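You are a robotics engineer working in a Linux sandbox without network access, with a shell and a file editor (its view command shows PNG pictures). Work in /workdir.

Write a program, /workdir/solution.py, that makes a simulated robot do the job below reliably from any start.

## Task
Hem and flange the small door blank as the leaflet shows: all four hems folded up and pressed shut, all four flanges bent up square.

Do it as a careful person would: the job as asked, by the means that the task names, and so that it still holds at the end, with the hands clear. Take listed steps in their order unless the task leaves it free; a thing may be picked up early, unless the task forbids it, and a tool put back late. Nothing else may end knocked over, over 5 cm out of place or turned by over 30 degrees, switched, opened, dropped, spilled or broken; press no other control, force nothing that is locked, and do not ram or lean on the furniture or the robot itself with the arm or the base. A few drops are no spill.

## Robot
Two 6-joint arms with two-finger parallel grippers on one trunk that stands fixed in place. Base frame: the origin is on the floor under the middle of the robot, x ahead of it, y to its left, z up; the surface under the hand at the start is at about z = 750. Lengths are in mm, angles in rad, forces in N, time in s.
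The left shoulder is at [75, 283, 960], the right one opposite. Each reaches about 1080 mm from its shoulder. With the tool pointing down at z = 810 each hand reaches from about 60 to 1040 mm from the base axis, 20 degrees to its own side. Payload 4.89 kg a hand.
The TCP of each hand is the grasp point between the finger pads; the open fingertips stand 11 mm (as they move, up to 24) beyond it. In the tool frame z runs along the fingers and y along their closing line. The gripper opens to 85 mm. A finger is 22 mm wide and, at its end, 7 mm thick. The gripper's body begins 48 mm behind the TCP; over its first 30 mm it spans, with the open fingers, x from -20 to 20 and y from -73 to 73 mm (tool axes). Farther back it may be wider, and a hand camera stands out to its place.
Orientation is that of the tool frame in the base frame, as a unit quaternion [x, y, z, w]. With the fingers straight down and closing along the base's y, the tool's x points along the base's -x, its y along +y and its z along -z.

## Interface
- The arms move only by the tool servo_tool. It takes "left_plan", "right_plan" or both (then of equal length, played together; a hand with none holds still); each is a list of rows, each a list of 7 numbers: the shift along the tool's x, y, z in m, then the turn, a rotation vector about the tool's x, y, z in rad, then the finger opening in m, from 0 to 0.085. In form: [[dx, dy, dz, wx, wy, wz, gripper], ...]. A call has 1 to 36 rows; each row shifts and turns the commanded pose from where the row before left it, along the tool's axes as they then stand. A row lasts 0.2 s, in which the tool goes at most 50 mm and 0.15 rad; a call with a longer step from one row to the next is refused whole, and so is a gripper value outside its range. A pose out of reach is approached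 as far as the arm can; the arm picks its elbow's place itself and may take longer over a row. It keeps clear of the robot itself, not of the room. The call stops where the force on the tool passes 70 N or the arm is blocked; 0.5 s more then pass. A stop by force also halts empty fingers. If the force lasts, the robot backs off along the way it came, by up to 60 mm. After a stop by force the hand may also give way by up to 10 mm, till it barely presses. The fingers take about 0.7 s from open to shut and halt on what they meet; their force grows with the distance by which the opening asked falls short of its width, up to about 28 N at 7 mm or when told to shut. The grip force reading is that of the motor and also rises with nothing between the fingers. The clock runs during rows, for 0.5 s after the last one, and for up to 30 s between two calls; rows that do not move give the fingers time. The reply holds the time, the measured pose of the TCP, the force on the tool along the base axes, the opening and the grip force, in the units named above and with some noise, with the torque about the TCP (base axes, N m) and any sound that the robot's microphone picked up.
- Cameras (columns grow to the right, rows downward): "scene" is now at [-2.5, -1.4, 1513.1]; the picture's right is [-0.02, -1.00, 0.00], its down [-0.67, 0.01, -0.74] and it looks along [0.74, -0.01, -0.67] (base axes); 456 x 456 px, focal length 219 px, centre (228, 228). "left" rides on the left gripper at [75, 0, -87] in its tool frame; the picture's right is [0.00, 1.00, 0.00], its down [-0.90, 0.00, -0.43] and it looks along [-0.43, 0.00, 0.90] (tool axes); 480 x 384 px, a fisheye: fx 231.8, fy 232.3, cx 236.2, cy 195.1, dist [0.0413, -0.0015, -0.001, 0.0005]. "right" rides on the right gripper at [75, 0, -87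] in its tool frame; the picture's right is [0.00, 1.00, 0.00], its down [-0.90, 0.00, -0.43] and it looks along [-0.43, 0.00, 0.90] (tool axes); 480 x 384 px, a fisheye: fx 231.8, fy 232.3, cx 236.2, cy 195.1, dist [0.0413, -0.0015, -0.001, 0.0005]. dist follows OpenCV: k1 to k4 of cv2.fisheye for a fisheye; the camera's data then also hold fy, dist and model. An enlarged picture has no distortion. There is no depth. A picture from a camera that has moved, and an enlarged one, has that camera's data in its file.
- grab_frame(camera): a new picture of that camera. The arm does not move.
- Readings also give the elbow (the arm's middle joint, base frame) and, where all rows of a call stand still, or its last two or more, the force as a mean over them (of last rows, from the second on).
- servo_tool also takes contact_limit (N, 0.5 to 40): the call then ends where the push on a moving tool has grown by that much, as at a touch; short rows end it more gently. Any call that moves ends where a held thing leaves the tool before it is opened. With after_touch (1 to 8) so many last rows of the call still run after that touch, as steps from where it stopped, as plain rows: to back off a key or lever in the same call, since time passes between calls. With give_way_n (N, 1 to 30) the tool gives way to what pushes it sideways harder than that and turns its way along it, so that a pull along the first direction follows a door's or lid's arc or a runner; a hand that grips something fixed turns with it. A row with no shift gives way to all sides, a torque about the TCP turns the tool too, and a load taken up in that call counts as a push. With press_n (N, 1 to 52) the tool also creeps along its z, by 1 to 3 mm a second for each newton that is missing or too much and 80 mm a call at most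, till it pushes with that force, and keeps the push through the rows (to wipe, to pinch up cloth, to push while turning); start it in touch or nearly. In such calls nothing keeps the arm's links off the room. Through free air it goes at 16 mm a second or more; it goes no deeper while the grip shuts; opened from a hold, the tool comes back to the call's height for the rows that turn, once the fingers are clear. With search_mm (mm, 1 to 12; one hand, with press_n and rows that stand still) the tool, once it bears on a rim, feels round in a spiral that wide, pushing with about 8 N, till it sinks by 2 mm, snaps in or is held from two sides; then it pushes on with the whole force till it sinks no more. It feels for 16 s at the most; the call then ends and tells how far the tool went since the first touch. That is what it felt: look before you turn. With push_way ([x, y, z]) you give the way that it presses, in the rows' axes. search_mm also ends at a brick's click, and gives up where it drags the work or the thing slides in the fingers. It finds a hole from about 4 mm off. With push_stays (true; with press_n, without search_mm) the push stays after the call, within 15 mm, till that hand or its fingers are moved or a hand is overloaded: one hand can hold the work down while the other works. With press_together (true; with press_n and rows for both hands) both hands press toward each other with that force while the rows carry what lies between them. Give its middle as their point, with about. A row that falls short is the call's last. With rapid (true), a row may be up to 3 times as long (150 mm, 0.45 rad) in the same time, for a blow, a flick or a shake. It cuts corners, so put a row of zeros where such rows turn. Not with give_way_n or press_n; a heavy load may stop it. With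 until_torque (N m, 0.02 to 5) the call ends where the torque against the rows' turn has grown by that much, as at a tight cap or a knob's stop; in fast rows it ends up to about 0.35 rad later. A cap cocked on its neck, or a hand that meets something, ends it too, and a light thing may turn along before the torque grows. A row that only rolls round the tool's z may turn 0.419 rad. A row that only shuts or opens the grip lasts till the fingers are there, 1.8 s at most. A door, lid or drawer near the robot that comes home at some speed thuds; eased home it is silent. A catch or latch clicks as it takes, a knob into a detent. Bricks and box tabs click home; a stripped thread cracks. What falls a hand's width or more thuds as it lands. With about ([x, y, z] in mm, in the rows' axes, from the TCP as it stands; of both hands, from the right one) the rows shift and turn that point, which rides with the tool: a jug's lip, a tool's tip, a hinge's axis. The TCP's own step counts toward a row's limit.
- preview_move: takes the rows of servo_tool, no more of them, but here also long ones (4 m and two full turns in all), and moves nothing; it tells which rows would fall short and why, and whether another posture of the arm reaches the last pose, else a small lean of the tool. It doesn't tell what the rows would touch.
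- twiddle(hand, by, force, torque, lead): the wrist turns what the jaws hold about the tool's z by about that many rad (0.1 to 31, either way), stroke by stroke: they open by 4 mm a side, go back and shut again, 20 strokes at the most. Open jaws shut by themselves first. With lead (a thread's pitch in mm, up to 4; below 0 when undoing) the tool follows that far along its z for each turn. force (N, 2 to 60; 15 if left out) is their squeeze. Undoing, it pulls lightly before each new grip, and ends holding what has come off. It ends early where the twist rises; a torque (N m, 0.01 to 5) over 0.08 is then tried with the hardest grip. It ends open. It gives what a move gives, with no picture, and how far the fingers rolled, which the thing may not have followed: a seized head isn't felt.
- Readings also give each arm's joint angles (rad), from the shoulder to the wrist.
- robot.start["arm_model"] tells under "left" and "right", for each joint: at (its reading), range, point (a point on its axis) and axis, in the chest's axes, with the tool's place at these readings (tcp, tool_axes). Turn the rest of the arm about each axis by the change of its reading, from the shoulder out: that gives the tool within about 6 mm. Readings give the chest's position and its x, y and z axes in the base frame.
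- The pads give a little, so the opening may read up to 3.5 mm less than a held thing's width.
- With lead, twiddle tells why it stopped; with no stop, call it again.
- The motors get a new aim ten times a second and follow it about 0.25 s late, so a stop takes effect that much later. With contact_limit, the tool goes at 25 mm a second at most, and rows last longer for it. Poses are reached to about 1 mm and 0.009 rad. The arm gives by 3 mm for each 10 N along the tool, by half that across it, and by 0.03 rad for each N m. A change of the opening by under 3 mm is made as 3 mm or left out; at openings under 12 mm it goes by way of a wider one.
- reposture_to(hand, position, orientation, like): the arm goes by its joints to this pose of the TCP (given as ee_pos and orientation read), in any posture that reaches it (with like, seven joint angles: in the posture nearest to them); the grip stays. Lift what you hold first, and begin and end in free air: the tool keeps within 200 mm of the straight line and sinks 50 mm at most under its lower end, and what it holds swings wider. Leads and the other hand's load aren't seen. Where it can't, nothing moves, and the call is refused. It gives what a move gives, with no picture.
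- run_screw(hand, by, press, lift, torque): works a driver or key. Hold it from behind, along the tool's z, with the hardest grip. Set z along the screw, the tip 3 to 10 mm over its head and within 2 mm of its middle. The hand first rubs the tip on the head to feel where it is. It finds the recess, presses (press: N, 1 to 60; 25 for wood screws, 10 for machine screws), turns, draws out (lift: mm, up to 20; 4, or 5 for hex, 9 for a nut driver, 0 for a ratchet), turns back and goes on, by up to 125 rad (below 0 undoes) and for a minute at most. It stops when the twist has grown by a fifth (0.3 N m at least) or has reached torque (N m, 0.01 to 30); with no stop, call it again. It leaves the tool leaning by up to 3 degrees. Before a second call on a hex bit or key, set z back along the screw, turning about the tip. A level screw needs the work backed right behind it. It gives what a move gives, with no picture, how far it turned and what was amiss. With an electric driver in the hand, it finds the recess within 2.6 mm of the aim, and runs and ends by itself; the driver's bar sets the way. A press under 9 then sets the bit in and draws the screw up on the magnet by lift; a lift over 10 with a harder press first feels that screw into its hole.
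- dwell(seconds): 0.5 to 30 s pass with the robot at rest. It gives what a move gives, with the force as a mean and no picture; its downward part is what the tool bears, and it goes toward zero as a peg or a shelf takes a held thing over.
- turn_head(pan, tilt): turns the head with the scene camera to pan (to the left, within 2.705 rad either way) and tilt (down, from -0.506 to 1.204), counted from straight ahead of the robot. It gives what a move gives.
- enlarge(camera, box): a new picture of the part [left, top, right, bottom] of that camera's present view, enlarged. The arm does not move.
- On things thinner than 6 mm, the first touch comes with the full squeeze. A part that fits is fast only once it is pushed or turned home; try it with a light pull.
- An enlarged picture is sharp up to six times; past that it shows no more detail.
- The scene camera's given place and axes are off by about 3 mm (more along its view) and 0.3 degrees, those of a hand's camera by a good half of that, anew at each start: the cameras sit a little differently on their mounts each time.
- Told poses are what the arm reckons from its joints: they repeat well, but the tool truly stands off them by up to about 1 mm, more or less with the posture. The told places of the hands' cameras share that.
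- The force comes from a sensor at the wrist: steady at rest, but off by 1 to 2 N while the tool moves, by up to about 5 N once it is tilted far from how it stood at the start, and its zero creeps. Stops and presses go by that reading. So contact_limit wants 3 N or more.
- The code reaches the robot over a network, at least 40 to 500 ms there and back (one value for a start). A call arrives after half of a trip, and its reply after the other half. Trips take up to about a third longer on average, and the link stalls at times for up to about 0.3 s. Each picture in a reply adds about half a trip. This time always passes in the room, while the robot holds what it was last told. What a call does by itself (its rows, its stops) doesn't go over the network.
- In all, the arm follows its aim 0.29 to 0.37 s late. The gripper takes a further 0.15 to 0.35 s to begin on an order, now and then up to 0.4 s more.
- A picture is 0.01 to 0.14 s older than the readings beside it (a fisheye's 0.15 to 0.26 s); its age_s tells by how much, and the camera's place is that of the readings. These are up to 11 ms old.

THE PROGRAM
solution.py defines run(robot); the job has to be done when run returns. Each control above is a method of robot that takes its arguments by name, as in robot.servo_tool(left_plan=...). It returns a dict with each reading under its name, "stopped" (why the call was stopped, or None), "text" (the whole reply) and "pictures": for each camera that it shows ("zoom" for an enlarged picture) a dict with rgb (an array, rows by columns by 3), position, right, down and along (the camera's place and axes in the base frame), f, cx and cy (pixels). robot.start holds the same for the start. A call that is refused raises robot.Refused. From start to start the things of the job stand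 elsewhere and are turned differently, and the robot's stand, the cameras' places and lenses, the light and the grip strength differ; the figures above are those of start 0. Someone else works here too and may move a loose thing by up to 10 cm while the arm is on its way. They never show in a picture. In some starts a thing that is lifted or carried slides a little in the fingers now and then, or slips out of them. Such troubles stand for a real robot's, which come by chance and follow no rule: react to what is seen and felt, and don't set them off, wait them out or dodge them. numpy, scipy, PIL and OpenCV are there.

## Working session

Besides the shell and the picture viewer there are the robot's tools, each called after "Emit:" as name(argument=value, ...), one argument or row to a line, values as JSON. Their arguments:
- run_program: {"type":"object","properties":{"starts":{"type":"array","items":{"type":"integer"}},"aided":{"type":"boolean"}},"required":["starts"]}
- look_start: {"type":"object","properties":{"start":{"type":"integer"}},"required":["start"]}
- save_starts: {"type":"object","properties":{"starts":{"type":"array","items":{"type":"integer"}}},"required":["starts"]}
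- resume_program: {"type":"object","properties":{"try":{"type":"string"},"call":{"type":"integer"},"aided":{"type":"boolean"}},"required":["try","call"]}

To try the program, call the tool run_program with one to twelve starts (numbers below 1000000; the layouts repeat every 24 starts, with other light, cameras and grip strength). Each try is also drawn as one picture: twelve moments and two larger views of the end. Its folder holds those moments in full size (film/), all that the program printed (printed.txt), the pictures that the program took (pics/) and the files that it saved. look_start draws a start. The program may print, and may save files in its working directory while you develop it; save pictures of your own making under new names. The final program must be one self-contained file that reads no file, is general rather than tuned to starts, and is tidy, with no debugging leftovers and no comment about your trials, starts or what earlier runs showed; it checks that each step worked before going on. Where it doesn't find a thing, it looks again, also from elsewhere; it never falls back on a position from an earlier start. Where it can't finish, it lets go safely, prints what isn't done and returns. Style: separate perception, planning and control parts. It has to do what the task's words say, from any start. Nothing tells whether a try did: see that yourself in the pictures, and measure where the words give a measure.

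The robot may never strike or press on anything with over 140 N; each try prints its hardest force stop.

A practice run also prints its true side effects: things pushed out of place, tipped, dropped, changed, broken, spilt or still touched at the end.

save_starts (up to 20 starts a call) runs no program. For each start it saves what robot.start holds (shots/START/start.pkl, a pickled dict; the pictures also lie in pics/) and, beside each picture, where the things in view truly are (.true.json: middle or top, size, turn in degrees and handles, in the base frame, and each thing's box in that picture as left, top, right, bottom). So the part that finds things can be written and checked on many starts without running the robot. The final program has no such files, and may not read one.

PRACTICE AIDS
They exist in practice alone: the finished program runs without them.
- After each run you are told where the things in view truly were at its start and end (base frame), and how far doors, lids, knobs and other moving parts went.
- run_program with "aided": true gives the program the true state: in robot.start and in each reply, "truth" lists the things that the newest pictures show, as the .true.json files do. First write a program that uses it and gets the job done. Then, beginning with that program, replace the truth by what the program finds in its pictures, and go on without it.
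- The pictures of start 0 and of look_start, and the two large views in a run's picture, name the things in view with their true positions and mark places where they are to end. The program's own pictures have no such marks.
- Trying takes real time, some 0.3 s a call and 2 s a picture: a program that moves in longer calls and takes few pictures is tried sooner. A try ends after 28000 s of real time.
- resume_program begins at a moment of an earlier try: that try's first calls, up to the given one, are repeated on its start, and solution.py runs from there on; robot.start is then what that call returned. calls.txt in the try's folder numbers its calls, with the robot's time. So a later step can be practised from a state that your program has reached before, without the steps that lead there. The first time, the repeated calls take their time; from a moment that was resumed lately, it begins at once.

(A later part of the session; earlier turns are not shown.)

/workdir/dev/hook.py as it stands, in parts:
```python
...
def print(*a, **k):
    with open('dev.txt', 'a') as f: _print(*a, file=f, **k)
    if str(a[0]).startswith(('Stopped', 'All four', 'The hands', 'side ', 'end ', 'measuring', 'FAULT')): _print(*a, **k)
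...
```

Emit:
run_program(
  starts=[18,19,20,21,22,23],
)

```text
start 18: the program ran to its end; ended at 386 s after 185 calls; force stops 0; side effects: none; picture: runs/029_start18/film.png
truly, at the start (base frame, mm): leaflet middle [762.0, -266.0, 883.0], turned -118.0 degrees; right side hem of the small door blank middle [705.0, -30.0, 826.0], turned to -0.0 degrees (shut 0.0, open 90.0); right side flange of the small door blank middle [705.0, -8.0, 826.0], turned to -0.0 degrees (shut 0.0, open 90.0); lock end hem of the small door blank middle [589.0, 75.0, 826.0], turned to -0.0 degrees (shut 0.0, open 90.0); lock end flange of the small door blank middle [611.0, 75.0, 826.0], turned to -0.0 degrees (shut 0.0, open 90.0); small door blank middle [707.0, 74.0, 826.0], turned -91.0 degrees; channel offcut middle [707.0, 74.0, 787.0], turned -91.0 degrees; left side hem of the small door blank middle [708.0, 177.0, 826.0], turned to -0.0 degrees (shut 0.0, open 90.0); cotton rag middle [778.0, 334.0, 765.0], its own corners [[781.0, 395.0, 751.0], [876.0, 337.0, 755.0], [803.0, 273.0, 761.0], [664.0, 387.0, 751.0]], 36% lying open; left side flange of the small door blank middle [708.0, 155.0, 826.0], turned to -0.0 degrees (shut 0.0, open 90.0); hinge end flange of the small door blank middle [802.0, 72.0, 826.0], turned to -0.0 degrees (shut 0.0, open 90.0); hinge end hem of the small door blank middle [824.0, 72.0, 826.0], turned to -0.0 degrees (shut 0.0, open 90.0)
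truly, at the end (base frame, mm): 
truly, parts that move: right side hem of the small door blank turns from 0 (shut) to 90 (open) degrees: -0 at the start, -0 to 174 on the way, 174 at the end; right side flange of the small door blank turns from 0 (shut) to 90 (open) degrees: -0 at the start, -0 to 90.9 on the way, 90.8 at the end; lock end hem of the small door blank turns from 0 (shut) to 90 (open) degrees: -0 at the start, -0 to 174 on the way, 174 at the end; lock end flange of the small door blank turns from 0 (shut) to 90 (open) degrees: -0 at the start, -0.1 to 90.4 on the way, 90.4 at the end; left side hem of the small door blank turns from 0 (shut) to 90 (open) degrees: -0 at the start, -0 to 174 on the way, 174 at the end; left side flange of the small door blank turns from 0 (shut) to 90 (open) degrees: -0 at the start, -0.3 to 90.5 on the way, 90.4 at the end; hinge end flange of the small door blank turns from 0 (shut) to 90 (open) degrees: -0 at the start, -0.1 to 90.6 on the way, 90.3 at the end; hinge end hem of the small door blank turns from 0 (shut) to 90 (open) degrees: -0 at the start, -0 to 174 on the way, 174 at the end
All four hems are shut and all four flanges are square.

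start 19: the program ran to its end; ended at 484 s after 222 calls; force stops 0; side effects: none; picture: runs/029_start19/film.png
truly, at the start (base frame, mm): right side hem of the small door blank middle [783.0, -196.0, 826.0], turned to -0.0 degrees (shut 0.0, open 90.0); right side flange of the small door blank middle [784.0, -174.0, 826.0], turned to -0.0 degrees (shut 0.0, open 90.0); leaflet middle [879.0, -460.0, 883.0], turned -117.0 degrees; lock end hem of the small door blank middle [673.0, -84.0, 826.0], turned to -0.0 degrees (shut 0.0, open 90.0); lock end flange of the small door blank middle [695.0, -85.0, 826.0], turned to -0.0 degrees (shut 0.0, open 90.0); left side hem of the small door blank middle [798.0, 10.0, 826.0], turned to -0.0 degrees (shut 0.0, open 90.0); small door blank middle [790.0, -93.0, 826.0], turned -94.0 degrees; left side flange of the small door blank middle [796.0, -11.0, 826.0], turned to -0.0 degrees (shut 0.0, open 90.0); channel offcut middle [790.0, -93.0, 787.0], turned -94.0 degrees
truly, at the end (base frame, mm): 
truly, parts that move: right side hem of the small door blank turns from 0 (shut) to 90 (open) degrees: -0 at the start, -0 to 174 on the way, 174 at the end; right side flange of the small door blank turns from 0 (shut) to 90 (open) degrees: -0 at the start, -0.1 to 90.5 on the way, 90.5 at the end; lock end hem of the small door blank turns from 0 (shut) to 90 (open) degrees: -0 at the start, -0 to 174 on the way, 174 at the end; lock end flange of the small door blank turns from 0 (shut) to 90 (open) degrees: -0 at the start, -0.2 to 90.3 on the way, 90.3 at the end; left side hem of the small door blank turns from 0 (shut) to 90 (open) degrees: -0 at the start, -0 to 174 on the way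, 174 at the end; left side flange of the small door blank turns from 0 (shut) to 90 (open) degrees: -0 at the start, -0.3 to 90.1 on the way, 90.1 at the end; hinge end flange of the small door blank turns from 0 (shut) to 90 (open) degrees: -0 at the start, -0.1 to 90.6 on the way, 90.6 at the end; hinge end hem of the small door blank turns from 0 (shut) to 90 (open) degrees: -0 at the start, -0 to 174 on the way, 174 at the end
All four hems are shut and all four flanges are square.

start 20: the program ran to its end; ended at 421 s after 199 calls; force stops 0; side effects: none; picture: runs/029_start20/film.png
truly, at the start (base frame, mm): right side hem of the small door blank middle [696.0, -62.0, 826.0], turned to -0.0 degrees (shut 0.0, open 90.0); right side flange of the small door blank middle [698.0, -41.0, 826.0], turned to -0.0 degrees (shut 0.0, open 90.0); lock end hem of the small door blank middle [587.0, 50.0, 826.0], turned to -0.0 degrees (shut 0.0, open 90.0); lock end flange of the small door blank middle [609.0, 48.0, 826.0], turned to -0.0 degrees (shut 0.0, open 90.0); small door blank middle [704.0, 41.0, 826.0], turned -95.0 degrees; channel offcut middle [704.0, 41.0, 787.0], turned -95.0 degrees; leaflet middle [729.0, -369.0, 883.0], turned -111.0 degrees; left side hem of the small door blank middle [713.0, 143.0, 826.0], turned to -0.0 degrees (shut 0.0, open 90.0); left side flange of the small door blank middle [711.0, 122.0, 826.0], turned to -0.0 degrees (shut 0.0, open 90.0); hinge end flange of the small door blank middle [800.0, 33.0, 826.0], turned to -0.0 degrees (shut 0.0, open 90.0); hinge end hem of the small door blank middle [821.0, 31.0, 826.0], turned to -0.0 degrees (shut 0.0, open 90.0)
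truly, at the end (base frame, mm): 
truly, parts that move: right side hem of the small door blank turns from 0 (shut) to 90 (open) degrees: -0 at the start, -0 to 174 on the way, 174 at the end; right side flange of the small door blank turns from 0 (shut) to 90 (open) degrees: -0 at the start, -0.2 to 89.8 on the way, 89.8 at the end; lock end hem of the small door blank turns from 0 (shut) to 90 (open) degrees: -0 at the start, -0 to 174 on the way, 174 at the end; lock end flange of the small door blank turns from 0 (shut) to 90 (open) degrees: -0 at the start, -0.2 to 90.4 on the way, 90.4 at the end; left side hem of the small door blank turns from 0 (shut) to 90 (open) degrees: -0 at the start, -0 to 174 on the way, 174 at the end; left side flange of the small door blank turns from 0 (shut) to 90 (open) degrees: -0 at the start, -0.2 to 90.7 on the way, 90.5 at the end; hinge end flange of the small door blank turns from 0 (shut) to 90 (open) degrees: -0 at the start, -0 to 90.5 on the way, 90.4 at the end; hinge end hem of the small door blank turns from 0 (shut) to 90 (open) degrees: -0 at the start, -0 to 174 on the way, 174 at the end
All four hems are shut and all four flanges are square.

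start 21: the program ran to its end; ended at 400 s after 185 calls; force stops 0; side effects: none; picture: runs/029_start21/film.png
truly, at the start (base frame, mm): lock end hem of the small door blank middle [672.0, 43.0, 826.0], turned to -0.0 degrees (shut 0.0, open 90.0); lock end flange of the small door blank middle [693.0, 41.0, 826.0], turned to -0.0 degrees (shut 0.0, open 90.0); right side hem of the small door blank middle [779.0, -70.0, 826.0], turned to -0.0 degrees (shut 0.0, open 90.0); right side flange of the small door blank middle [781.0, -49.0, 826.0], turned to -0.0 degrees (shut 0.0, open 90.0); left side hem of the small door blank middle [798.0, 135.0, 826.0], turned to -0.0 degrees (shut 0.0, open 90.0)
truly, at the end (base frame, mm): 
truly, parts that move: lock end hem of the small door blank turns from 0 (shut) to 90 (open) degrees: -0 at the start, -0 to 174 on the way, 174 at the end; lock end flange of the small door blank turns from 0 (shut) to 90 (open) degrees: -0 at the start, -0.2 to 90.4 on the way, 90.4 at the end; right side hem of the small door blank turns from 0 (shut) to 90 (open) degrees: -0 at the start, -0 to 174 on the way, 174 at the end; right side flange of the small door blank turns from 0 (shut) to 90 (open) degrees: -0 at the start, -0.1 to 90.7 on the way, 90.6 at the end; left side hem of the small door blank turns from 0 (shut) to 90 (open) degrees: -0 at the start, -0 to 174 on the way, 174 at the end; left side flange of the small door blank turns from 0 (shut) to 90 (open) degrees: -0 at the start, -0.2 to 90.5 on the way, 90.4 at the end; hinge end flange of the small door blank turns from 0 (shut) to 90 (open) degrees: -0 at the start, -0.1 to 90.7 on the way, 90.6 at the end; hinge end hem of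 the small door blank turns from 0 (shut) to 90 (open) degrees: -0 at the start, -0 to 174 on the way, 174 at the end
All four hems are shut and all four flanges are square.

start 22: the program ran to its end; ended at 478 s after 185 calls; force stops 0; side effects: none; picture: runs/029_start22/film.png
truly, at the start (base frame, mm): right side hem of the small door blank middle [688.0, -99.0, 826.0], turned to -0.0 degrees (shut 0.0, open 90.0); right side flange of the small door blank middle [688.0, -78.0, 826.0], turned to -0.0 degrees (shut 0.0, open 90.0); lock end hem of the small door blank middle [574.0, 8.0, 826.0], turned to -0.0 degrees (shut 0.0, open 90.0); lock end flange of the small door blank middle [595.0, 7.0, 826.0], turned to -0.0 degrees (shut 0.0, open 90.0); left side hem of the small door blank middle [694.0, 107.0, 826.0], turned to -0.0 degrees (shut 0.0, open 90.0); small door blank middle [691.0, 4.0, 826.0], turned -92.0 degrees; left side flange of the small door blank middle [694.0, 86.0, 826.0], turned to -0.0 degrees (shut 0.0, open 90.0); channel offcut middle [691.0, 4.0, 787.0], turned -92.0 degrees; leaflet middle [800.0, -324.0, 883.0], turned -114.0 degrees; hinge end flange of the small door blank middle [787.0, 1.0, 826.0], turned to -0.0 degrees (shut 0.0, open 90.0)
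truly, at the end (base frame, mm): 
truly, parts that move: right side hem of the small door blank turns from 0 (shut) to 90 (open) degrees: -0 at the start, -0 to 174 on the way, 174 at the end; right side flange of the small door blank turns from 0 (shut) to 90 (open) degrees: -0 at the start, -0.1 to 90.1 on the way, 90.1 at the end; lock end hem of the small door blank turns from 0 (shut) to 90 (open) degrees: -0 at the start, -0 to 174 on the way, 174 at the end; lock end flange of the small door blank turns from 0 (shut) to 90 (open) degrees: -0 at the start, -0.3 to 90.1 on the way, 90.1 at the end; left side hem of the small door blank turns from 0 (shut) to 90 (open) degrees: -0 at the start, -0 to 174 on the way, 174 at the end; left side flange of the small door blank turns from 0 (shut) to 90 (open) degrees: -0 at the start, -0.2 to 90.4 on the way, 90.4 at the end; hinge end flange of the small door blank turns from 0 (shut) to 90 (open) degrees: -0 at the start, -0.2 to 90.2 on the way, 90.2 at the end; hinge end hem of the small door blank turns from 0 (shut) to 90 (open) degrees: -0 at the start, -0 to 174 on the way, 174 at the end
All four hems are shut and all four flanges are square.

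start 23: the program ran to its end; ended at 385 s after 185 calls; force stops 0; side effects: none; picture: runs/029_start23/film.png
truly, at the start (base frame, mm): left side hem of the small door blank middle [731.0, 199.0, 826.0], turned to -0.0 degrees (shut 0.0, open 90.0); lock end hem of the small door blank middle [624.0, 85.0, 826.0], turned to -0.0 degrees (shut 0.0, open 90.0); left side flange of the small door blank middle [733.0, 178.0, 826.0], turned to -0.0 degrees (shut 0.0, open 90.0); lock end flange of the small door blank middle [645.0, 87.0, 826.0], turned to -0.0 degrees (shut 0.0, open 90.0); right side hem of the small door blank middle [750.0, -7.0, 826.0], turned to -0.0 degrees (shut 0.0, open 90.0); cotton rag middle [783.0, 363.0, 765.0], its own corners [[780.0, 424.0, 751.0], [880.0, 376.0, 755.0], [814.0, 305.0, 761.0], [664.0, 403.0, 751.0]], 36% lying open; right side flange of the small door blank middle [748.0, 15.0, 826.0], turned to -0.0 degrees (shut 0.0, open 90.0); small door blank middle [741.0, 96.0, 826.0], turned -85.0 degrees; leaflet middle [830.0, -244.0, 883.0], turned -101.0 degrees; channel offcut middle [741.0, 96.0, 787.0], turned -85.0 degrees; hinge end flange of the small door blank middle [836.0, 105.0, 826.0], turned to -0.0 degrees (shut 0.0, open 90.0)
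truly, at the end (base frame, mm): 
truly, parts that move: left side hem of the small door blank turns from 0 (shut) to 90 (open) degrees: -0 at the start, -0 to 174 on the way, 174 at the end; lock end hem of the small door blank turns from 0 (shut) to 90 (open) degrees: -0 at the start, -0 to 174 on the way, 174 at the end; left side flange of the small door blank turns from 0 (shut) to 90 (open) degrees: -0 at the start, -0.3 to 90.4 on the way, 90.3 at the end; lock end flange of the small door blank turns from 0 (shut) to 90 (open) degrees: -0 at the start, -0.2 to 90.3 on the way, 90.3 at the end; right side hem of the small door blank turns from 0 (shut) to 90 (open) degrees: -0 at the start, -0 to 174 on the way, 174 at the end; right side flange of the small door blank turns from 0 (shut) to 90 (open) degrees: -0 at the start, -0.3 to 90.5 on the way, 90.4 at the end; hinge end flange of the small door blank turns from 0 (shut) to 90 (open) degrees: -0 at the start, -0.1 to 90.3 on the way, 90.2 at the end; hinge end hem of the small door blank turns from 0 (shut) to 90 (open) degrees: -0 at the start, -0 to 174 on the way, 174 at the end
All four hems are shut and all four flanges are square.
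```

```bash
cd /workdir && cat runs/028_start15/printed.txt; echo; python - <<'EOF'
import glob,collections
from PIL import Image
for d in ['028_start15','029_start19','029_start20','029_start23']:
    L=open(f'runs/{d}/calls.txt').read().split('\n')
    print(d, collections.Counter(w for l in L for w in ('servo_tool','grab_frame','enlarge','turn_head') if w in l))
ims=[]
for d in ['028_start12','028_start15','028_start16','029_start19','029_start20','029_start23']:
    f=sorted(x for x in glob.glob(f'runs/{d}/pics/*.png') if 'zoom' in x)
    print(d,len(f),f[-1:] )
    ims.append(Image.open(f[-2]).convert('RGB').resize((420,420)))
W=Image.new('RGB',(1260,840))
for i,m in enumerate(ims): W.paste(m,(i%3*420,i//3*420))
W.save('pics/final_six.png')
EOF
head -c 1500 runs/028_start15/calls.txt
```

```text
All four hems are shut and all four flanges are square.

028_start15 Counter({'servo_tool': 193, 'enlarge': 28, 'grab_frame': 22})
029_start19 Counter({'servo_tool': 178, 'enlarge': 25, 'grab_frame': 19})
029_start20 Counter({'servo_tool': 161, 'enlarge': 22, 'grab_frame': 16})
029_start23 Counter({'servo_tool': 147, 'enlarge': 22, 'grab_frame': 16})
028_start12 22 ['runs/028_start12/pics/224_zoom.png']
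028_start15 28 ['runs/028_start15/pics/279_zoom.png']
028_start16 22 ['runs/028_start16/pics/225_zoom.png']
029_start19 25 ['runs/029_start19/pics/258_zoom.png']
029_start20 22 ['runs/029_start20/pics/235_zoom.png']
029_start23 22 ['runs/029_start23/pics/219_zoom.png']
1 2.5 s servo_tool
2 4.8 s servo_tool
3 4.9 s grab_frame
4 5.1 s enlarge
5 10.2 s servo_tool
6 10.3 s enlarge
7 12.5 s servo_tool
8 12.6 s grab_frame
9 14.5 s servo_tool
10 17.6 s servo_tool
11 18.9 s servo_tool
12 21.6 s servo_tool
13 21.7 s enlarge
14 26.1 s servo_tool
15 26.2 s enlarge
16 29.0 s servo_tool
17 29.1 s enlarge
18 33.0 s servo_tool
19 37.1 s servo_tool
20 37.2 s grab_frame
21 40.7 s servo_tool
22 42.4 s servo_tool
23 47.7 s servo_tool
24 49.9 s servo_tool
25 51.0 s servo_tool
26 52.7 s servo_tool
27 54.5 s servo_tool
28 56.0 s servo_tool
29 57.1 s servo_tool
30 58.2 s servo_tool
31 61.9 s servo_tool
32 65.8 s servo_tool
33 65.9 s enlarge
34 68.1 s servo_tool
35 68.2 s grab_frame
36 70.5 s servo_tool
37 72.2 s servo_tool
38 79.3 s servo_tool
39 81.0 s servo_tool
40 82.8 s servo_tool
41 83.9 s servo_tool
42 87.4 s servo_tool
43 87.5 s enlarge
44 89.9 s servo_tool
45 90.0 s grab_frame
46 91.8 s servo_tool
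47 96.5 s servo_tool
48 97.8 s servo_tool
49 98.9 s servo_tool
50 100.5 s servo_tool
51 100.6 s enlarge
52 103.4 s servo_tool
53 103.5 s grab_frame
54 105.4 s servo_tool
55 108.9 s servo_tool
56 110.0 s servo_tool
57 111.6 s servo_tool
58 111.7 s enlarge
59 115.7 s servo_tool
60 115.8 s grab_frame
61 119.2 s servo_tool
62 121.2 s servo_tool
63 126.5 s servo_tool
64 128.0 s servo_tool
65 129.1 s servo_tool
66 130.8 s servo_tool
67 138.8 s servo_tool
68 143.1 s servo_tool
69 144.9 s servo_tool
70 146.6 s servo_tool
71 147.7 s servo_tool
72 151.2 s servo_tool
73 15
```

View /workdir/pics/final_six.png

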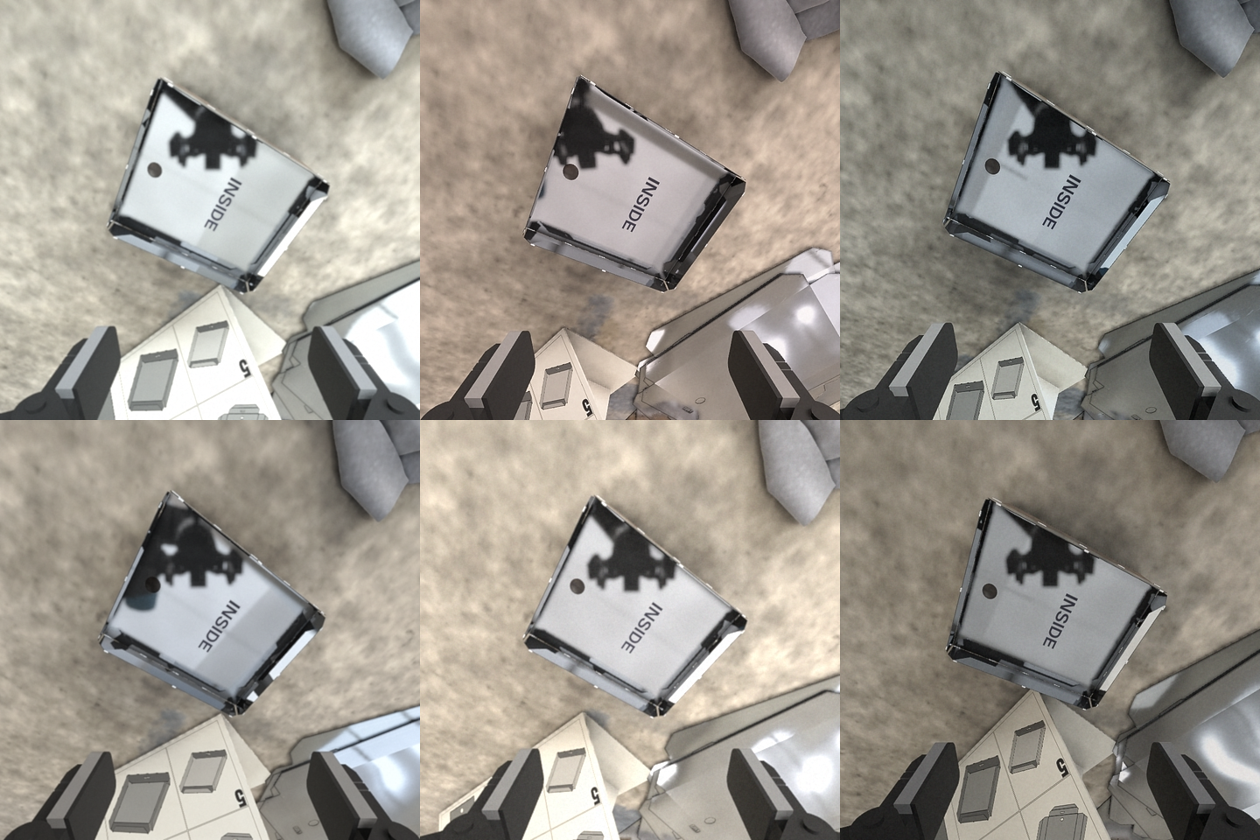

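Emit:
run_program(
  starts=[1047,20411,31337,77003,123456,250015,390202,481516,602214,731999,865309,999983],
)

```text
start 1047: the program ran to its end; ended at 554 s after 257 calls; force stops 0; side effects: none; picture: runs/030_start1047/film.png
truly, at the start (base frame, mm): left side hem of the small door blank middle [799.0, 83.0, 826.0], turned to -0.0 degrees (shut 0.0, open 90.0); left side flange of the small door blank middle [800.0, 62.0, 826.0], turned to -0.0 degrees (shut 0.0, open 90.0); cotton rag middle [861.0, 244.0, 765.0], its own corners [[862.0, 304.0, 751.0], [959.0, 251.0, 755.0], [889.0, 183.0, 761.0], [745.0, 291.0, 751.0]], 36% lying open; lock end hem of the small door blank middle [685.0, -24.0, 826.0], turned to -0.0 degrees (shut 0.0, open 90.0); lock end flange of the small door blank middle [706.0, -23.0, 826.0], turned to -0.0 degrees (shut 0.0, open 90.0); small door blank middle [802.0, -20.0, 826.0], turned -88.0 degrees; channel offcut middle [802.0, -20.0, 787.0], turned -88.0 degrees
truly, at the end (base frame, mm): 
truly, parts that move: left side hem of the small door blank turns from 0 (shut) to 90 (open) degrees: -0 at the start, -0 to 174 on the way, 174 at the end; left side flange of the small door blank turns from 0 (shut) to 90 (open) degrees: -0 at the start, -0 to 90.6 on the way, 90.6 at the end; lock end hem of the small door blank turns from 0 (shut) to 90 (open) degrees: -0 at the start, -0 to 174 on the way, 174 at the end; lock end flange of the small door blank turns from 0 (shut) to 90 (open) degrees: -0 at the start, -0.1 to 89.6 on the way, 89.6 at the end; right side flange of the small door blank turns from 0 (shut) to 90 (open) degrees: -0 at the start, -0.1 to 90 on the way, 90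 at the end; right side hem of the small door blank turns from 0 (shut) to 90 (open) degrees: -0 at the start, -0 to 174 on the way, 174 at the end; hinge end flange of the small door blank turns from 0 (shut) to 90 (open) degrees: -0 at the start, -0.1 to 89.5 on the way, 89.5 at the end; hinge end hem of the small door blank turns from 0 (shut) to 90 (open) degrees: -0 at the start, -0 to 174 on the way, 174 at the end
All four hems are shut and all four flanges are square.

start 20411: the program ran to its end; ended at 390 s after 185 calls; force stops 0; side effects: none; picture: runs/030_start20411/film.png
truly, at the start (base frame, mm): lock end hem of the small door blank middle [659.0, 144.0, 826.0], turned to -0.0 degrees (shut 0.0, open 90.0); lock end flange of the small door blank middle [680.0, 145.0, 826.0], turned to -0.0 degrees (shut 0.0, open 90.0); left side hem of the small door blank middle [770.0, 254.0, 826.0], turned to -0.0 degrees (shut 0.0, open 90.0); left side flange of the small door blank middle [772.0, 232.0, 826.0], turned to -0.0 degrees (shut 0.0, open 90.0); small door blank middle [776.0, 151.0, 826.0], turned -87.0 degrees; channel offcut middle [776.0, 151.0, 787.0], turned -87.0 degrees
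truly, at the end (base frame, mm): 
truly, parts that move: lock end hem of the small door blank turns from 0 (shut) to 90 (open) degrees: -0 at the start, -0 to 174 on the way, 174 at the end; lock end flange of the small door blank turns from 0 (shut) to 90 (open) degrees: -0 at the start, -0.3 to 90.3 on the way, 90.3 at the end; left side hem of the small door blank turns from 0 (shut) to 90 (open) degrees: -0 at the start, -0 to 174 on the way, 174 at the end; left side flange of the small door blank turns from 0 (shut) to 90 (open) degrees: -0 at the start, -0.2 to 90.3 on the way, 90.2 at the end; right side flange of the small door blank turns from 0 (shut) to 90 (open) degrees: -0 at the start, -0.2 to 90.4 on the way, 90.3 at the end; hinge end flange of the small door blank turns from 0 (shut) to 90 (open) degrees: -0 at the start, -0.1 to 90.6 on the way, 90.3 at the end; right side hem of the small door blank turns from 0 (shut) to 90 (open) degrees: -0 at the start, -0 to 174 on the way, 174 at the end; hinge end hem of the small door blank turns from 0 (shut) to 90 (open) degrees: -0 at the start, -0 to 174 on the way, 174 at the end
All four hems are shut and all four flanges are square.

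start 31337: the program ran to its end; ended at 435 s after 187 calls; force stops 0; side effects: none; picture: runs/030_start31337/film.png
truly, at the start (base frame, mm): left side hem of the small door blank middle [728.0, 245.0, 826.0], turned to -0.0 degrees (shut 0.0, open 90.0); left side flange of the small door blank middle [730.0, 223.0, 826.0], turned to -0.0 degrees (shut 0.0, open 90.0); cotton rag middle [779.0, 409.0, 765.0], its own corners [[776.0, 470.0, 751.0], [876.0, 423.0, 755.0], [811.0, 351.0, 761.0], [660.0, 448.0, 751.0]], 36% lying open; lock end flange of the small door blank middle [643.0, 133.0, 826.0], turned to -0.0 degrees (shut 0.0, open 90.0); lock end hem of the small door blank middle [621.0, 131.0, 826.0], turned to -0.0 degrees (shut 0.0, open 90.0); small door blank middle [738.0, 142.0, 826.0], turned -84.0 degrees; channel offcut middle [738.0, 142.0, 787.0], turned -84.0 degrees; hinge end flange of the small door blank middle [833.0, 151.0, 826.0], turned to -0.0 degrees (shut 0.0, open 90.0); hinge end hem of the small door blank middle [855.0, 153.0, 826.0], turned to -0.0 degrees (shut 0.0, open 90.0); right side flange of the small door blank middle [746.0, 61.0, 826.0], turned to -0.0 degrees (shut 0.0, open 90.0); right side hem of the small door blank middle [748.0, 39.0, 826.0], turned to -0.0 degrees (shut 0.0, open 90.0)
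truly, at the end (base frame, mm): 
truly, parts that move: left side hem of the small door blank turns from 0 (shut) to 90 (open) degrees: -0 at the start, -0 to 174 on the way, 174 at the end; left side flange of the small door blank turns from 0 (shut) to 90 (open) degrees: -0 at the start, -0.3 to 90.1 on the way, 90.1 at the end; lock end flange of the small door blank turns from 0 (shut) to 90 (open) degrees: -0 at the start, -0.2 to 89.5 on the way, 89.5 at the end; lock end hem of the small door blank turns from 0 (shut) to 90 (open) degrees: -0 at the start, -0 to 174 on the way, 174 at the end; hinge end flange of the small door blank turns from 0 (shut) to 90 (open) degrees: -0 at the start, -0.1 to 89.8 on the way, 89.8 at the end; hinge end hem of the small door blank turns from 0 (shut) to 90 (open) degrees: -0 at the start, -0 to 174 on the way, 174 at the end; right side flange of the small door blank turns from 0 (shut) to 90 (open) degrees: -0 at the start, -0.1 to 89.9 on the way, 89.9 at the end; right side hem of the small door blank turns from 0 (shut) to 90 (open) degrees: -0 at the start, -0 to 174 on the way, 174 at the end
All four hems are shut and all four flanges are square.

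start 77003: the program ran to its end; ended at 421 s after 185 calls; force stops 0; side effects: none; picture: runs/030_start77003/film.png
truly, at the start (base frame, mm): left side hem of the small door blank middle [770.0, 254.0, 826.0], turned to -0.0 degrees (shut 0.0, open 90.0); left side flange of the small door blank middle [772.0, 232.0, 826.0], turned to -0.0 degrees (shut 0.0, open 90.0); cotton rag middle [829.0, 416.0, 765.0], its own corners [[828.0, 476.0, 751.0], [926.0, 425.0, 755.0], [858.0, 356.0, 761.0], [711.0, 460.0, 751.0]], 36% lying open; lock end flange of the small door blank middle [680.0, 145.0, 826.0], turned to -0.0 degrees (shut 0.0, open 90.0); lock end hem of the small door blank middle [659.0, 144.0, 826.0], turned to -0.0 degrees (shut 0.0, open 90.0); small door blank middle [776.0, 151.0, 826.0], turned -87.0 degrees; channel offcut middle [776.0, 151.0, 787.0], turned -87.0 degrees; hinge end flange of the small door blank middle [872.0, 156.0, 826.0], turned to -0.0 degrees (shut 0.0, open 90.0); right side hem of the small door blank middle [782.0, 47.0, 826.0], turned to -0.0 degrees (shut 0.0, open 90.0); hinge end hem of the small door blank middle [893.0, 157.0, 826.0], turned to -0.0 degrees (shut 0.0, open 90.0); right side flange of the small door blank middle [781.0, 69.0, 826.0], turned to -0.0 degrees (shut 0.0, open 90.0)
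truly, at the end (base frame, mm): 
truly, parts that move: left side hem of the small door blank turns from 0 (shut) to 90 (open) degrees: -0 at the start, -0 to 174 on the way, 174 at the end; left side flange of the small door blank turns from 0 (shut) to 90 (open) degrees: -0 at the start, -0.2 to 90.6 on the way, 90.5 at the end; lock end flange of the small door blank turns from 0 (shut) to 90 (open) degrees: -0 at the start, -0.4 to 90.9 on the way, 90.9 at the end; lock end hem of the small door blank turns from 0 (shut) to 90 (open) degrees: -0 at the start, -0 to 174 on the way, 174 at the end; hinge end flange of the small door blank turns from 0 (shut) to 90 (open) degrees: -0 at the start, -0.1 to 90.4 on the way, 90.2 at the end; right side hem of the small door blank turns from 0 (shut) to 90 (open) degrees: -0 at the start, -0 to 174 on the way, 174 at the end; hinge end hem of the small door blank turns from 0 (shut) to 90 (open) degrees: -0 at the start, -0 to 174 on the way, 174 at the end; right side flange of the small door blank turns from 0 (shut) to 90 (open) degrees: -0 at the start, -0.2 to 90.8 on the way, 90.6 at the end
All four hems are shut and all four flanges are square.

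start 123456: the program ran to its end; ended at 399 s after 195 calls; force stops 0; side effects: none; picture: runs/030_start123456/film.png
truly, at the start (base frame, mm): lock end hem of the small door blank middle [666.0, 99.0, 826.0], turned to -0.0 degrees (shut 0.0, open 90.0); right side hem of the small door blank middle [783.0, -4.0, 826.0], turned to -0.0 degrees (shut 0.0, open 90.0); lock end flange of the small door blank middle [687.0, 99.0, 826.0], turned to -0.0 degrees (shut 0.0, open 90.0); left side hem of the small door blank middle [783.0, 202.0, 826.0], turned to -0.0 degrees (shut 0.0, open 90.0); right side flange of the small door blank middle [783.0, 17.0, 826.0], turned to -0.0 degrees (shut 0.0, open 90.0); left side flange of the small door blank middle [783.0, 181.0, 826.0], turned to -0.0 degrees (shut 0.0, open 90.0); small door blank middle [783.0, 99.0, 826.0], turned -90.0 degrees; channel offcut middle [783.0, 99.0, 787.0], turned -90.0 degrees
truly, at the end (base frame, mm): 
truly, parts that move: lock end hem of the small door blank turns from 0 (shut) to 90 (open) degrees: -0 at the start, -0 to 174 on the way, 174 at the end; right side hem of the small door blank turns from 0 (shut) to 90 (open) degrees: -0 at the start, -0 to 174 on the way, 174 at the end; lock end flange of the small door blank turns from 0 (shut) to 90 (open) degrees: -0 at the start, -0.2 to 90.2 on the way, 90.2 at the end; left side hem of the small door blank turns from 0 (shut) to 90 (open) degrees: -0 at the start, -0 to 174 on the way, 174 at the end; right side flange of the small door blank turns from 0 (shut) to 90 (open) degrees: -0 at the start, -0.2 to 89.5 on the way, 89.5 at the end; left side flange of the small door blank turns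 from 0 (shut) to 90 (open) degrees: -0 at the start, -0 to 89.9 on the way, 89.9 at the end; hinge end flange of the small door blank turns from 0 (shut) to 90 (open) degrees: -0 at the start, -0 to 89.8 on the way, 89.8 at the end; hinge end hem of the small door blank turns from 0 (shut) to 90 (open) degrees: -0 at the start, -0 to 174 on the way, 174 at the end
All four hems are shut and all four flanges are square.

start 250015: the program ran to its end; ended at 462 s after 222 calls; force stops 0; side effects: none; picture: runs/030_start250015/film.png
truly, at the start (base frame, mm): lock end hem of the small door blank middle [598.0, -124.0, 826.0], turned to -0.0 degrees (shut 0.0, open 90.0); left side hem of the small door blank middle [727.0, -35.0, 826.0], turned to -0.0 degrees (shut 0.0, open 90.0); lock end flange of the small door blank middle [620.0, -126.0, 826.0], turned to -0.0 degrees (shut 0.0, open 90.0); left side flange of the small door blank middle [724.0, -56.0, 826.0], turned to -0.0 degrees (shut 0.0, open 90.0); leaflet middle [749.0, -458.0, 883.0], turned -123.0 degrees; small door blank middle [715.0, -137.0, 826.0], turned -97.0 degrees; right side hem of the small door blank middle [703.0, -240.0, 826.0], turned to -0.0 degrees (shut 0.0, open 90.0); channel offcut middle [715.0, -137.0, 787.0], turned -97.0 degrees; right side flange of the small door blank middle [705.0, -219.0, 826.0], turned to -0.0 degrees (shut 0.0, open 90.0); cotton rag middle [812.0, 115.0, 765.0], its own corners [[821.0, 175.0, 751.0], [909.0, 108.0, 755.0], [830.0, 52.0, 761.0], [703.0, 179.0, 751.0]], 36% lying open; hinge end flange of the small door blank middle [810.0, -148.0, 826.0], turned to -0.0 degrees (shut 0.0, open 90.0); hinge end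 hem of the small door blank middle [831.0, -151.0, 826.0], turned to -0.0 degrees (shut 0.0, open 90.0)
truly, at the end (base frame, mm): 
truly, parts that move: lock end hem of the small door blank turns from 0 (shut) to 90 (open) degrees: -0 at the start, -0 to 174 on the way, 174 at the end; left side hem of the small door blank turns from 0 (shut) to 90 (open) degrees: -0 at the start, -0 to 174 on the way, 174 at the end; lock end flange of the small door blank turns from 0 (shut) to 90 (open) degrees: -0 at the start, -0.3 to 90.2 on the way, 90.2 at the end; left side flange of the small door blank turns from 0 (shut) to 90 (open) degrees: -0 at the start, -0.2 to 90.2 on the way, 90.2 at the end; right side hem of the small door blank turns from 0 (shut) to 90 (open) degrees: -0 at the start, -0 to 174 on the way, 174 at the end; right side flange of the small door blank turns from 0 (shut) to 90 (open) degrees: -0 at the start, -0.1 to 90.4 on the way, 90.4 at the end; hinge end flange of the small door blank turns from 0 (shut) to 90 (open) degrees: -0 at the start, -0.1 to 90.3 on the way, 90.2 at the end; hinge end hem of the small door blank turns from 0 (shut) to 90 (open) degrees: -0 at the start, -0 to 174 on the way, 174 at the end
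All four hems are shut and all four flanges are square.

start 390202: the program ran to its end; ended at 410 s after 185 calls; force stops 0; side effects: none; picture: runs/030_start390202/film.png
truly, at the start (base frame, mm): right side hem of the small door blank middle [667.0, -105.0, 826.0], turned to -0.0 degrees (shut 0.0, open 90.0); left side hem of the small door blank middle [643.0, 101.0, 826.0], turned to -0.0 degrees (shut 0.0, open 90.0); right side flange of the small door blank middle [665.0, -83.0, 826.0], turned to -0.0 degrees (shut 0.0, open 90.0); lock end hem of the small door blank middle [539.0, -16.0, 826.0], turned to -0.0 degrees (shut 0.0, open 90.0); lock end flange of the small door blank middle [560.0, -13.0, 826.0], turned to -0.0 degrees (shut 0.0, open 90.0); left side flange of the small door blank middle [646.0, 79.0, 826.0], turned to -0.0 degrees (shut 0.0, open 90.0); small door blank middle [655.0, -2.0, 826.0], turned -83.0 degrees; channel offcut middle [655.0, -2.0, 787.0], turned -83.0 degrees; cotton rag middle [691.0, 266.0, 765.0], its own corners [[686.0, 326.0, 751.0], [788.0, 282.0, 755.0], [724.0, 208.0, 761.0], [571.0, 303.0, 751.0]], 36% lying open; hinge end flange of the small door blank middle [750.0, 9.0, 826.0], turned to -0.0 degrees (shut 0.0, open 90.0); hinge end hem of the small door blank middle [772.0, 12.0, 826.0], turned to -0.0 degrees (shut 0.0, open 90.0); leaflet middle [818.0, -348.0, 883.0], turned -109.0 degrees
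truly, at the end (base frame, mm): 
truly, parts that move: right side hem of the small door blank turns from 0 (shut) to 90 (open) degrees: -0 at the start, -0 to 174 on the way, 174 at the end; left side hem of the small door blank turns from 0 (shut) to 90 (open) degrees: -0 at the start, -0 to 174 on the way, 174 at the end; right side flange of the small door blank turns from 0 (shut) to 90 (open) degrees: -0 at the start, -0.1 to 90.4 on the way, 90.4 at the end; lock end hem of the small door blank turns from 0 (shut) to 90 (open) degrees: -0 at the start, -0 to 174 on the way, 174 at the end; lock end flange of the small door blank turns from 0 (shut) to 90 (open) degrees: -0 at the start, -0.3 to 90.5 on the way, 90.5 at the end; left side flange of the small door blank turns from 0 (shut) to 90 (open) degrees: -0 at the start, -0.2 to 90.5 on the way, 90.4 at the end; hinge end flange of the small door blank turns from 0 (shut) to 90 (open) degrees: -0 at the start, -0.1 to 90 on the way, 90 at the end; hinge end hem of the small door blank turns from 0 (shut) to 90 (open) degrees: -0 at the start, -0 to 174 on the way, 174 at the end
All four hems are shut and all four flanges are square.

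start 481516: the program ran to its end; ended at 447 s after 222 calls; force stops 0; side effects: none; picture: runs/030_start481516/film.png
truly, at the start (base frame, mm): leaflet middle [739.0, -598.0, 883.0], turned -119.0 degrees; right side hem of the small door blank middle [718.0, -244.0, 826.0], turned to -0.0 degrees (shut 0.0, open 90.0); right side flange of the small door blank middle [720.0, -223.0, 826.0], turned to -0.0 degrees (shut 0.0, open 90.0); lock end hem of the small door blank middle [611.0, -130.0, 826.0], turned to -0.0 degrees (shut 0.0, open 90.0); lock end flange of the small door blank middle [633.0, -132.0, 826.0], turned to -0.0 degrees (shut 0.0, open 90.0); left side hem of the small door blank middle [738.0, -38.0, 826.0], turned to -0.0 degrees (shut 0.0, open 90.0); left side flange of the small door blank middle [736.0, -60.0, 826.0], turned to -0.0 degrees (shut 0.0, open 90.0)
truly, at the end (base frame, mm): 
truly, parts that move: right side hem of the small door blank turns from 0 (shut) to 90 (open) degrees: -0 at the start, -0 to 174 on the way, 174 at the end; right side flange of the small door blank turns from 0 (shut) to 90 (open) degrees: -0 at the start, -0.2 to 90.5 on the way, 90.5 at the end; lock end hem of the small door blank turns from 0 (shut) to 90 (open) degrees: -0 at the start, -0 to 174 on the way, 174 at the end; lock end flange of the small door blank turns from 0 (shut) to 90 (open) degrees: -0 at the start, -0.3 to 90.4 on the way, 90.4 at the end; left side hem of the small door blank turns from 0 (shut) to 90 (open) degrees: -0 at the start, -0 to 174 on the way, 174 at the end; left side flange of the small door blank turns from 0 (shut) to 90 (open) degrees: -0 at the start, -0.1 to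 90.3 on the way, 90.3 at the end; hinge end flange of the small door blank turns from 0 (shut) to 90 (open) degrees: -0 at the start, -0.1 to 90.2 on the way, 90.1 at the end; hinge end hem of the small door blank turns from 0 (shut) to 90 (open) degrees: -0 at the start, -0 to 174 on the way, 174 at the end
All four hems are shut and all four flanges are square.

start 602214: the program ran to its end; ended at 414 s after 185 calls; force stops 0; side effects: none; picture: runs/030_start602214/film.png
truly, at the start (base frame, mm): left side hem of the small door blank middle [650.0, 78.0, 826.0], turned to -0.0 degrees (shut 0.0, open 90.0); left side flange of the small door blank middle [649.0, 56.0, 826.0], turned to -0.0 degrees (shut 0.0, open 90.0); lock end hem of the small door blank middle [529.0, -20.0, 826.0], turned to -0.0 degrees (shut 0.0, open 90.0); lock end flange of the small door blank middle [550.0, -21.0, 826.0], turned to -0.0 degrees (shut 0.0, open 90.0); small door blank middle [646.0, -25.0, 826.0], turned -93.0 degrees; cotton rag middle [724.0, 233.0, 765.0], its own corners [[729.0, 294.0, 751.0], [822.0, 233.0, 755.0], [747.0, 171.0, 761.0], [612.0, 289.0, 751.0]], 36% lying open; right side hem of the small door blank middle [641.0, -128.0, 826.0], turned to -0.0 degrees (shut 0.0, open 90.0); right side flange of the small door blank middle [642.0, -107.0, 826.0], turned to -0.0 degrees (shut 0.0, open 90.0); channel offcut middle [646.0, -25.0, 787.0], turned -93.0 degrees; hinge end flange of the small door blank middle [742.0, -30.0, 826.0], turned to -0.0 degrees (shut 0.0, open 90.0); leaflet middle [766.0, -361.0, 883.0], turned -112.0 degrees; hinge end hem of the small door blank middle [763.0, -30.0, 826.0], turned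 to -0.0 degrees (shut 0.0, open 90.0)
truly, at the end (base frame, mm): 
truly, parts that move: left side hem of the small door blank turns from 0 (shut) to 90 (open) degrees: -0 at the start, -0 to 174 on the way, 174 at the end; left side flange of the small door blank turns from 0 (shut) to 90 (open) degrees: -0 at the start, -0.1 to 90.5 on the way, 90.4 at the end; lock end hem of the small door blank turns from 0 (shut) to 90 (open) degrees: -0 at the start, -0 to 174 on the way, 174 at the end; lock end flange of the small door blank turns from 0 (shut) to 90 (open) degrees: -0 at the start, -0.3 to 90.5 on the way, 90.5 at the end; right side hem of the small door blank turns from 0 (shut) to 90 (open) degrees: -0 at the start, -0 to 174 on the way, 174 at the end; right side flange of the small door blank turns from 0 (shut) to 90 (open) degrees: -0 at the start, -0.2 to 90.7 on the way, 90.6 at the end; hinge end flange of the small door blank turns from 0 (shut) to 90 (open) degrees: -0 at the start, -0.1 to 90.2 on the way, 90 at the end; hinge end hem of the small door blank turns from 0 (shut) to 90 (open) degrees: -0 at the start, -0 to 174 on the way, 174 at the end
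All four hems are shut and all four flanges are square.

start 731999: the program ran to its end; ended at 468 s after 185 calls; force stops 0; side effects: none; picture: runs/030_start731999/film.png
truly, at the start (base frame, mm): left side hem of the small door blank middle [731.0, 199.0, 826.0], turned to -0.0 degrees (shut 0.0, open 90.0); left side flange of the small door blank middle [733.0, 178.0, 826.0], turned to -0.0 degrees (shut 0.0, open 90.0); lock end hem of the small door blank middle [624.0, 85.0, 826.0], turned to -0.0 degrees (shut 0.0, open 90.0); lock end flange of the small door blank middle [645.0, 87.0, 826.0], turned to -0.0 degrees (shut 0.0, open 90.0); small door blank middle [741.0, 96.0, 826.0], turned -85.0 degrees; leaflet middle [830.0, -244.0, 883.0], turned -101.0 degrees; cotton rag middle [783.0, 363.0, 765.0], its own corners [[780.0, 424.0, 751.0], [880.0, 376.0, 755.0], [814.0, 305.0, 761.0], [664.0, 403.0, 751.0]], 36% lying open; right side hem of the small door blank middle [750.0, -7.0, 826.0], turned to -0.0 degrees (shut 0.0, open 90.0); channel offcut middle [741.0, 96.0, 787.0], turned -85.0 degrees; right side flange of the small door blank middle [748.0, 15.0, 826.0], turned to -0.0 degrees (shut 0.0, open 90.0)
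truly, at the end (base frame, mm): 
truly, parts that move: left side hem of the small door blank turns from 0 (shut) to 90 (open) degrees: -0 at the start, -0 to 174 on the way, 174 at the end; left side flange of the small door blank turns from 0 (shut) to 90 (open) degrees: -0 at the start, -0.2 to 90.5 on the way, 90.5 at the end; lock end hem of the small door blank turns from 0 (shut) to 90 (open) degrees: -0 at the start, -0 to 174 on the way, 174 at the end; lock end flange of the small door blank turns from 0 (shut) to 90 (open) degrees: -0 at the start, -0.3 to 90.6 on the way, 90.6 at the end; right side hem of the small door blank turns from 0 (shut) to 90 (open) degrees: -0 at the start, -0 to 174 on the way, 174 at the end; right side flange of the small door blank turns from 0 (shut) to 90 (open) degrees: -0 at the start, -0.2 to 90.8 on the way, 90.7 at the end; hinge end flange of the small door blank turns from 0 (shut) to 90 (open) degrees: -0 at the start, -0.1 to 90.5 on the way, 90.5 at the end; hinge end hem of the small door blank turns from 0 (shut) to 90 (open) degrees: -0 at the start, -0 to 174 on the way, 174 at the end
All four hems are shut and all four flanges are square.

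start 865309: the program ran to its end; ended at 395 s after 185 calls; force stops 0; side effects: none; picture: runs/030_start865309/film.png
truly, at the start (base frame, mm): left side hem of the small door blank middle [771.0, 190.0, 826.0], turned to -0.0 degrees (shut 0.0, open 90.0); cotton rag middle [827.0, 353.0, 765.0], its own corners [[825.0, 414.0, 751.0], [924.0, 364.0, 755.0], [857.0, 294.0, 761.0], [709.0, 396.0, 751.0]], 36% lying open; left side flange of the small door blank middle [772.0, 169.0, 826.0], turned to -0.0 degrees (shut 0.0, open 90.0); lock end flange of the small door blank middle [682.0, 81.0, 826.0], turned to -0.0 degrees (shut 0.0, open 90.0); lock end hem of the small door blank middle [661.0, 79.0, 826.0], turned to -0.0 degrees (shut 0.0, open 90.0); small door blank middle [778.0, 87.0, 826.0], turned -86.0 degrees; right side hem of the small door blank middle [785.0, -16.0, 826.0], turned to -0.0 degrees (shut 0.0, open 90.0); right side flange of the small door blank middle [784.0, 5.0, 826.0], turned to -0.0 degrees (shut 0.0, open 90.0); channel offcut middle [778.0, 87.0, 787.0], turned -86.0 degrees
truly, at the end (base frame, mm): 
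truly, parts that move: left side hem of the small door blank turns from 0 (shut) to 90 (open) degrees: -0 at the start, -0 to 174 on the way, 174 at the end; left side flange of the small door blank turns from 0 (shut) to 90 (open) degrees: -0 at the start, -0.1 to 90.8 on the way, 90.8 at the end; lock end flange of the small door blank turns from 0 (shut) to 90 (open) degrees: -0 at the start, -0.2 to 90.6 on the way, 90.6 at the end; lock end hem of the small door blank turns from 0 (shut) to 90 (open) degrees: -0 at the start, -0 to 174 on the way, 174 at the end; right side hem of the small door blank turns from 0 (shut) to 90 (open) degrees: -0 at the start, -0 to 174 on the way, 174 at the end; right side flange of the small door blank turns from 0 (shut) to 90 (open) degrees: -0 at the start, -0.1 to 90.5 on the way, 90.4 at the end; hinge end flange of the small door blank turns from 0 (shut) to 90 (open) degrees: -0 at the start, -0.1 to 90.6 on the way, 90.4 at the end; hinge end hem of the small door blank turns from 0 (shut) to 90 (open) degrees: -0 at the start, -0 to 174 on the way, 174 at the end
All four hems are shut and all four flanges are square.

start 999983: the program ran to its end; ended at 452 s after 205 calls; force stops 0; side effects: none; picture: runs/030_start999983/film.png
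truly, at the start (base frame, mm): left side hem of the small door blank middle [731.0, 199.0, 826.0], turned to -0.0 degrees (shut 0.0, open 90.0); lock end hem of the small door blank middle [624.0, 85.0, 826.0], turned to -0.0 degrees (shut 0.0, open 90.0); left side flange of the small door blank middle [733.0, 178.0, 826.0], turned to -0.0 degrees (shut 0.0, open 90.0); lock end flange of the small door blank middle [645.0, 87.0, 826.0], turned to -0.0 degrees (shut 0.0, open 90.0); leaflet middle [830.0, -244.0, 883.0], turned -101.0 degrees; right side hem of the small door blank middle [750.0, -7.0, 826.0], turned to -0.0 degrees (shut 0.0, open 90.0); right side flange of the small door blank middle [748.0, 15.0, 826.0], turned to -0.0 degrees (shut 0.0, open 90.0); small door blank middle [741.0, 96.0, 826.0], turned -85.0 degrees
truly, at the end (base frame, mm): 
truly, parts that move: left side hem of the small door blank turns from 0 (shut) to 90 (open) degrees: -0 at the start, -0 to 174 on the way, 174 at the end; lock end hem of the small door blank turns from 0 (shut) to 90 (open) degrees: -0 at the start, -0 to 174 on the way, 174 at the end; left side flange of the small door blank turns from 0 (shut) to 90 (open) degrees: -0 at the start, -0.1 to 91.2 on the way, 91.2 at the end; lock end flange of the small door blank turns from 0 (shut) to 90 (open) degrees: -0 at the start, -0.1 to 89.4 on the way, 89.4 at the end; right side hem of the small door blank turns from 0 (shut) to 90 (open) degrees: -0 at the start, -0 to 174 on the way, 174 at the end; right side flange of the small door blank turns from 0 (shut) to 90 (open) degrees: -0 at the start, -0.2 to 90.1 on the way, 90.1 at the end; hinge end flange of the small door blank turns from 0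 (shut) to 90 (open) degrees: -0 at the start, -0 to 90.7 on the way, 90.7 at the end; hinge end hem of the small door blank turns from 0 (shut) to 90 (open) degrees: -0 at the start, -0 to 174 on the way, 174 at the end
All four hems are shut and all four flanges are square.
```

```bash
cd /workdir && cat runs/02[7-9]*/printed.txt runs/030*/printed.txt | sort | uniq -c; cat src/*.py | cmp - solution.py && echo "solution.py = clean build"; grep -n -E "^(import|from)|open\(|truth|debug|pickle" solution.py; sed -n '615,690p' solution.py
```

```text
     26 All four hems are shut and all four flanges are square.
solution.py = clean build
11:from dataclasses import dataclass, field, replace
13:import cv2
14:import numpy as np
15:from scipy.ndimage import gaussian_filter1d
16:from scipy.optimize import least_squares
17:from scipy.spatial.transform import Rotation
class Job:
    """The folds one after the other, each checked by sight and touch before the next."""

    ATTEMPTS = 5
    SEEN, GLIMPSED = 0.6, 0.45  # shares of a thing's edges: enough to act on, or to look closer

    def __init__(self, robot):
        self.robot = robot
        self.left, self.right = Hand(robot, "left"), Hand(robot, "right")
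        self.hand = self.left
        self.blank = Blank(np.array([WORK_DISTANCE, 0.0, BENCH_HEIGHT + CHANNEL_HEIGHT + 1]), 0.0)
        self.channel = None
        self.steps, self.done = [], []

    def run(self):
        self.left.park()
        self.right.park()
        self.survey(90 * DEG)
        from_left = level_distance(self.blank.centre, self.left.base)
        from_right = level_distance(self.blank.centre, self.right.base)
        if from_left > max(UPRIGHT_REACH - 35, from_right + 10):
            self.hand = self.right
        first_seen = self.blank
        self.retry("measuring the blank", self.calibrate)
        self.channel = Channel(self.blank.centre, self.blank.yaw)
        if level_distance(first_seen.centre, self.blank.centre) > 20:
            self.locate_channel(first_seen.yaw - self.blank.yaw)
        self.steps = plan_steps(self.blank, -2 if self.hand is self.left else 2)
        for step, following in zip(self.steps, self.steps[1:] + [None]):
            self.retry(step, lambda: self.fold(step, following))
            self.done.append(step)
        self.inspect()

    def retry(self, what, action):
        """Do something; after a mishap let go, look again and carry on from what is seen."""
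        for attempt in range(self.ATTEMPTS):
            try:
                if attempt:
                    self.get_clear()
                    self.locate()
                return action()
            except Mishap as mishap:
                print(f"{what}: {mishap}")
        raise Unfinished(f"{what} failed {self.ATTEMPTS} times")

    def put_hands_away(self):
        try:
            self.get_clear()
            self.hand.park()
        except (Mishap, self.robot.Refused) as reason:
            print(f"The hands could not be parked: {reason}.")

    def get_clear(self):
        """Let go and lift the hands off the work; the idle one goes aside."""
        for hand in (self.left, self.right):
            if hand.pose[0][2] < self.blank.centre[2] + 70:
                hand.withdraw(max(hand.opening, hand.width + 8))
            hand.rise_to(self.blank.centre[2] + CLEAR_HEIGHT)
        if self.hand is self.right:
            self.left.park()

    # Looking

    def survey(self, yaw_range):
        """Search the bench with the head's camera, turning the head if need be."""
        guess, sightings = self.blank, []
        for bearing in (None, 0.0, 0.5, -0.5):
            if bearing is not None:
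                self.robot.turn_head(pan=bearing, tilt=0.75)
                ahead = direction(bearing) * WORK_DISTANCE
                guess = replace(guess, centre=ahead + UP * guess.centre[2])
            whole = View(self.robot.grab_frame(camera="scene")["pictures"]["scene"])
            middle = np.clip(whole.project(guess.centre), 95, whole.image.shape[0] - 95)
            box = [int(value) for value in (*middle - 95, *middle + 95)]
            view = View(self.robot.enlarge(camera="scene", box=box)["pictures"]["zoom"])
            sightings.append(
```

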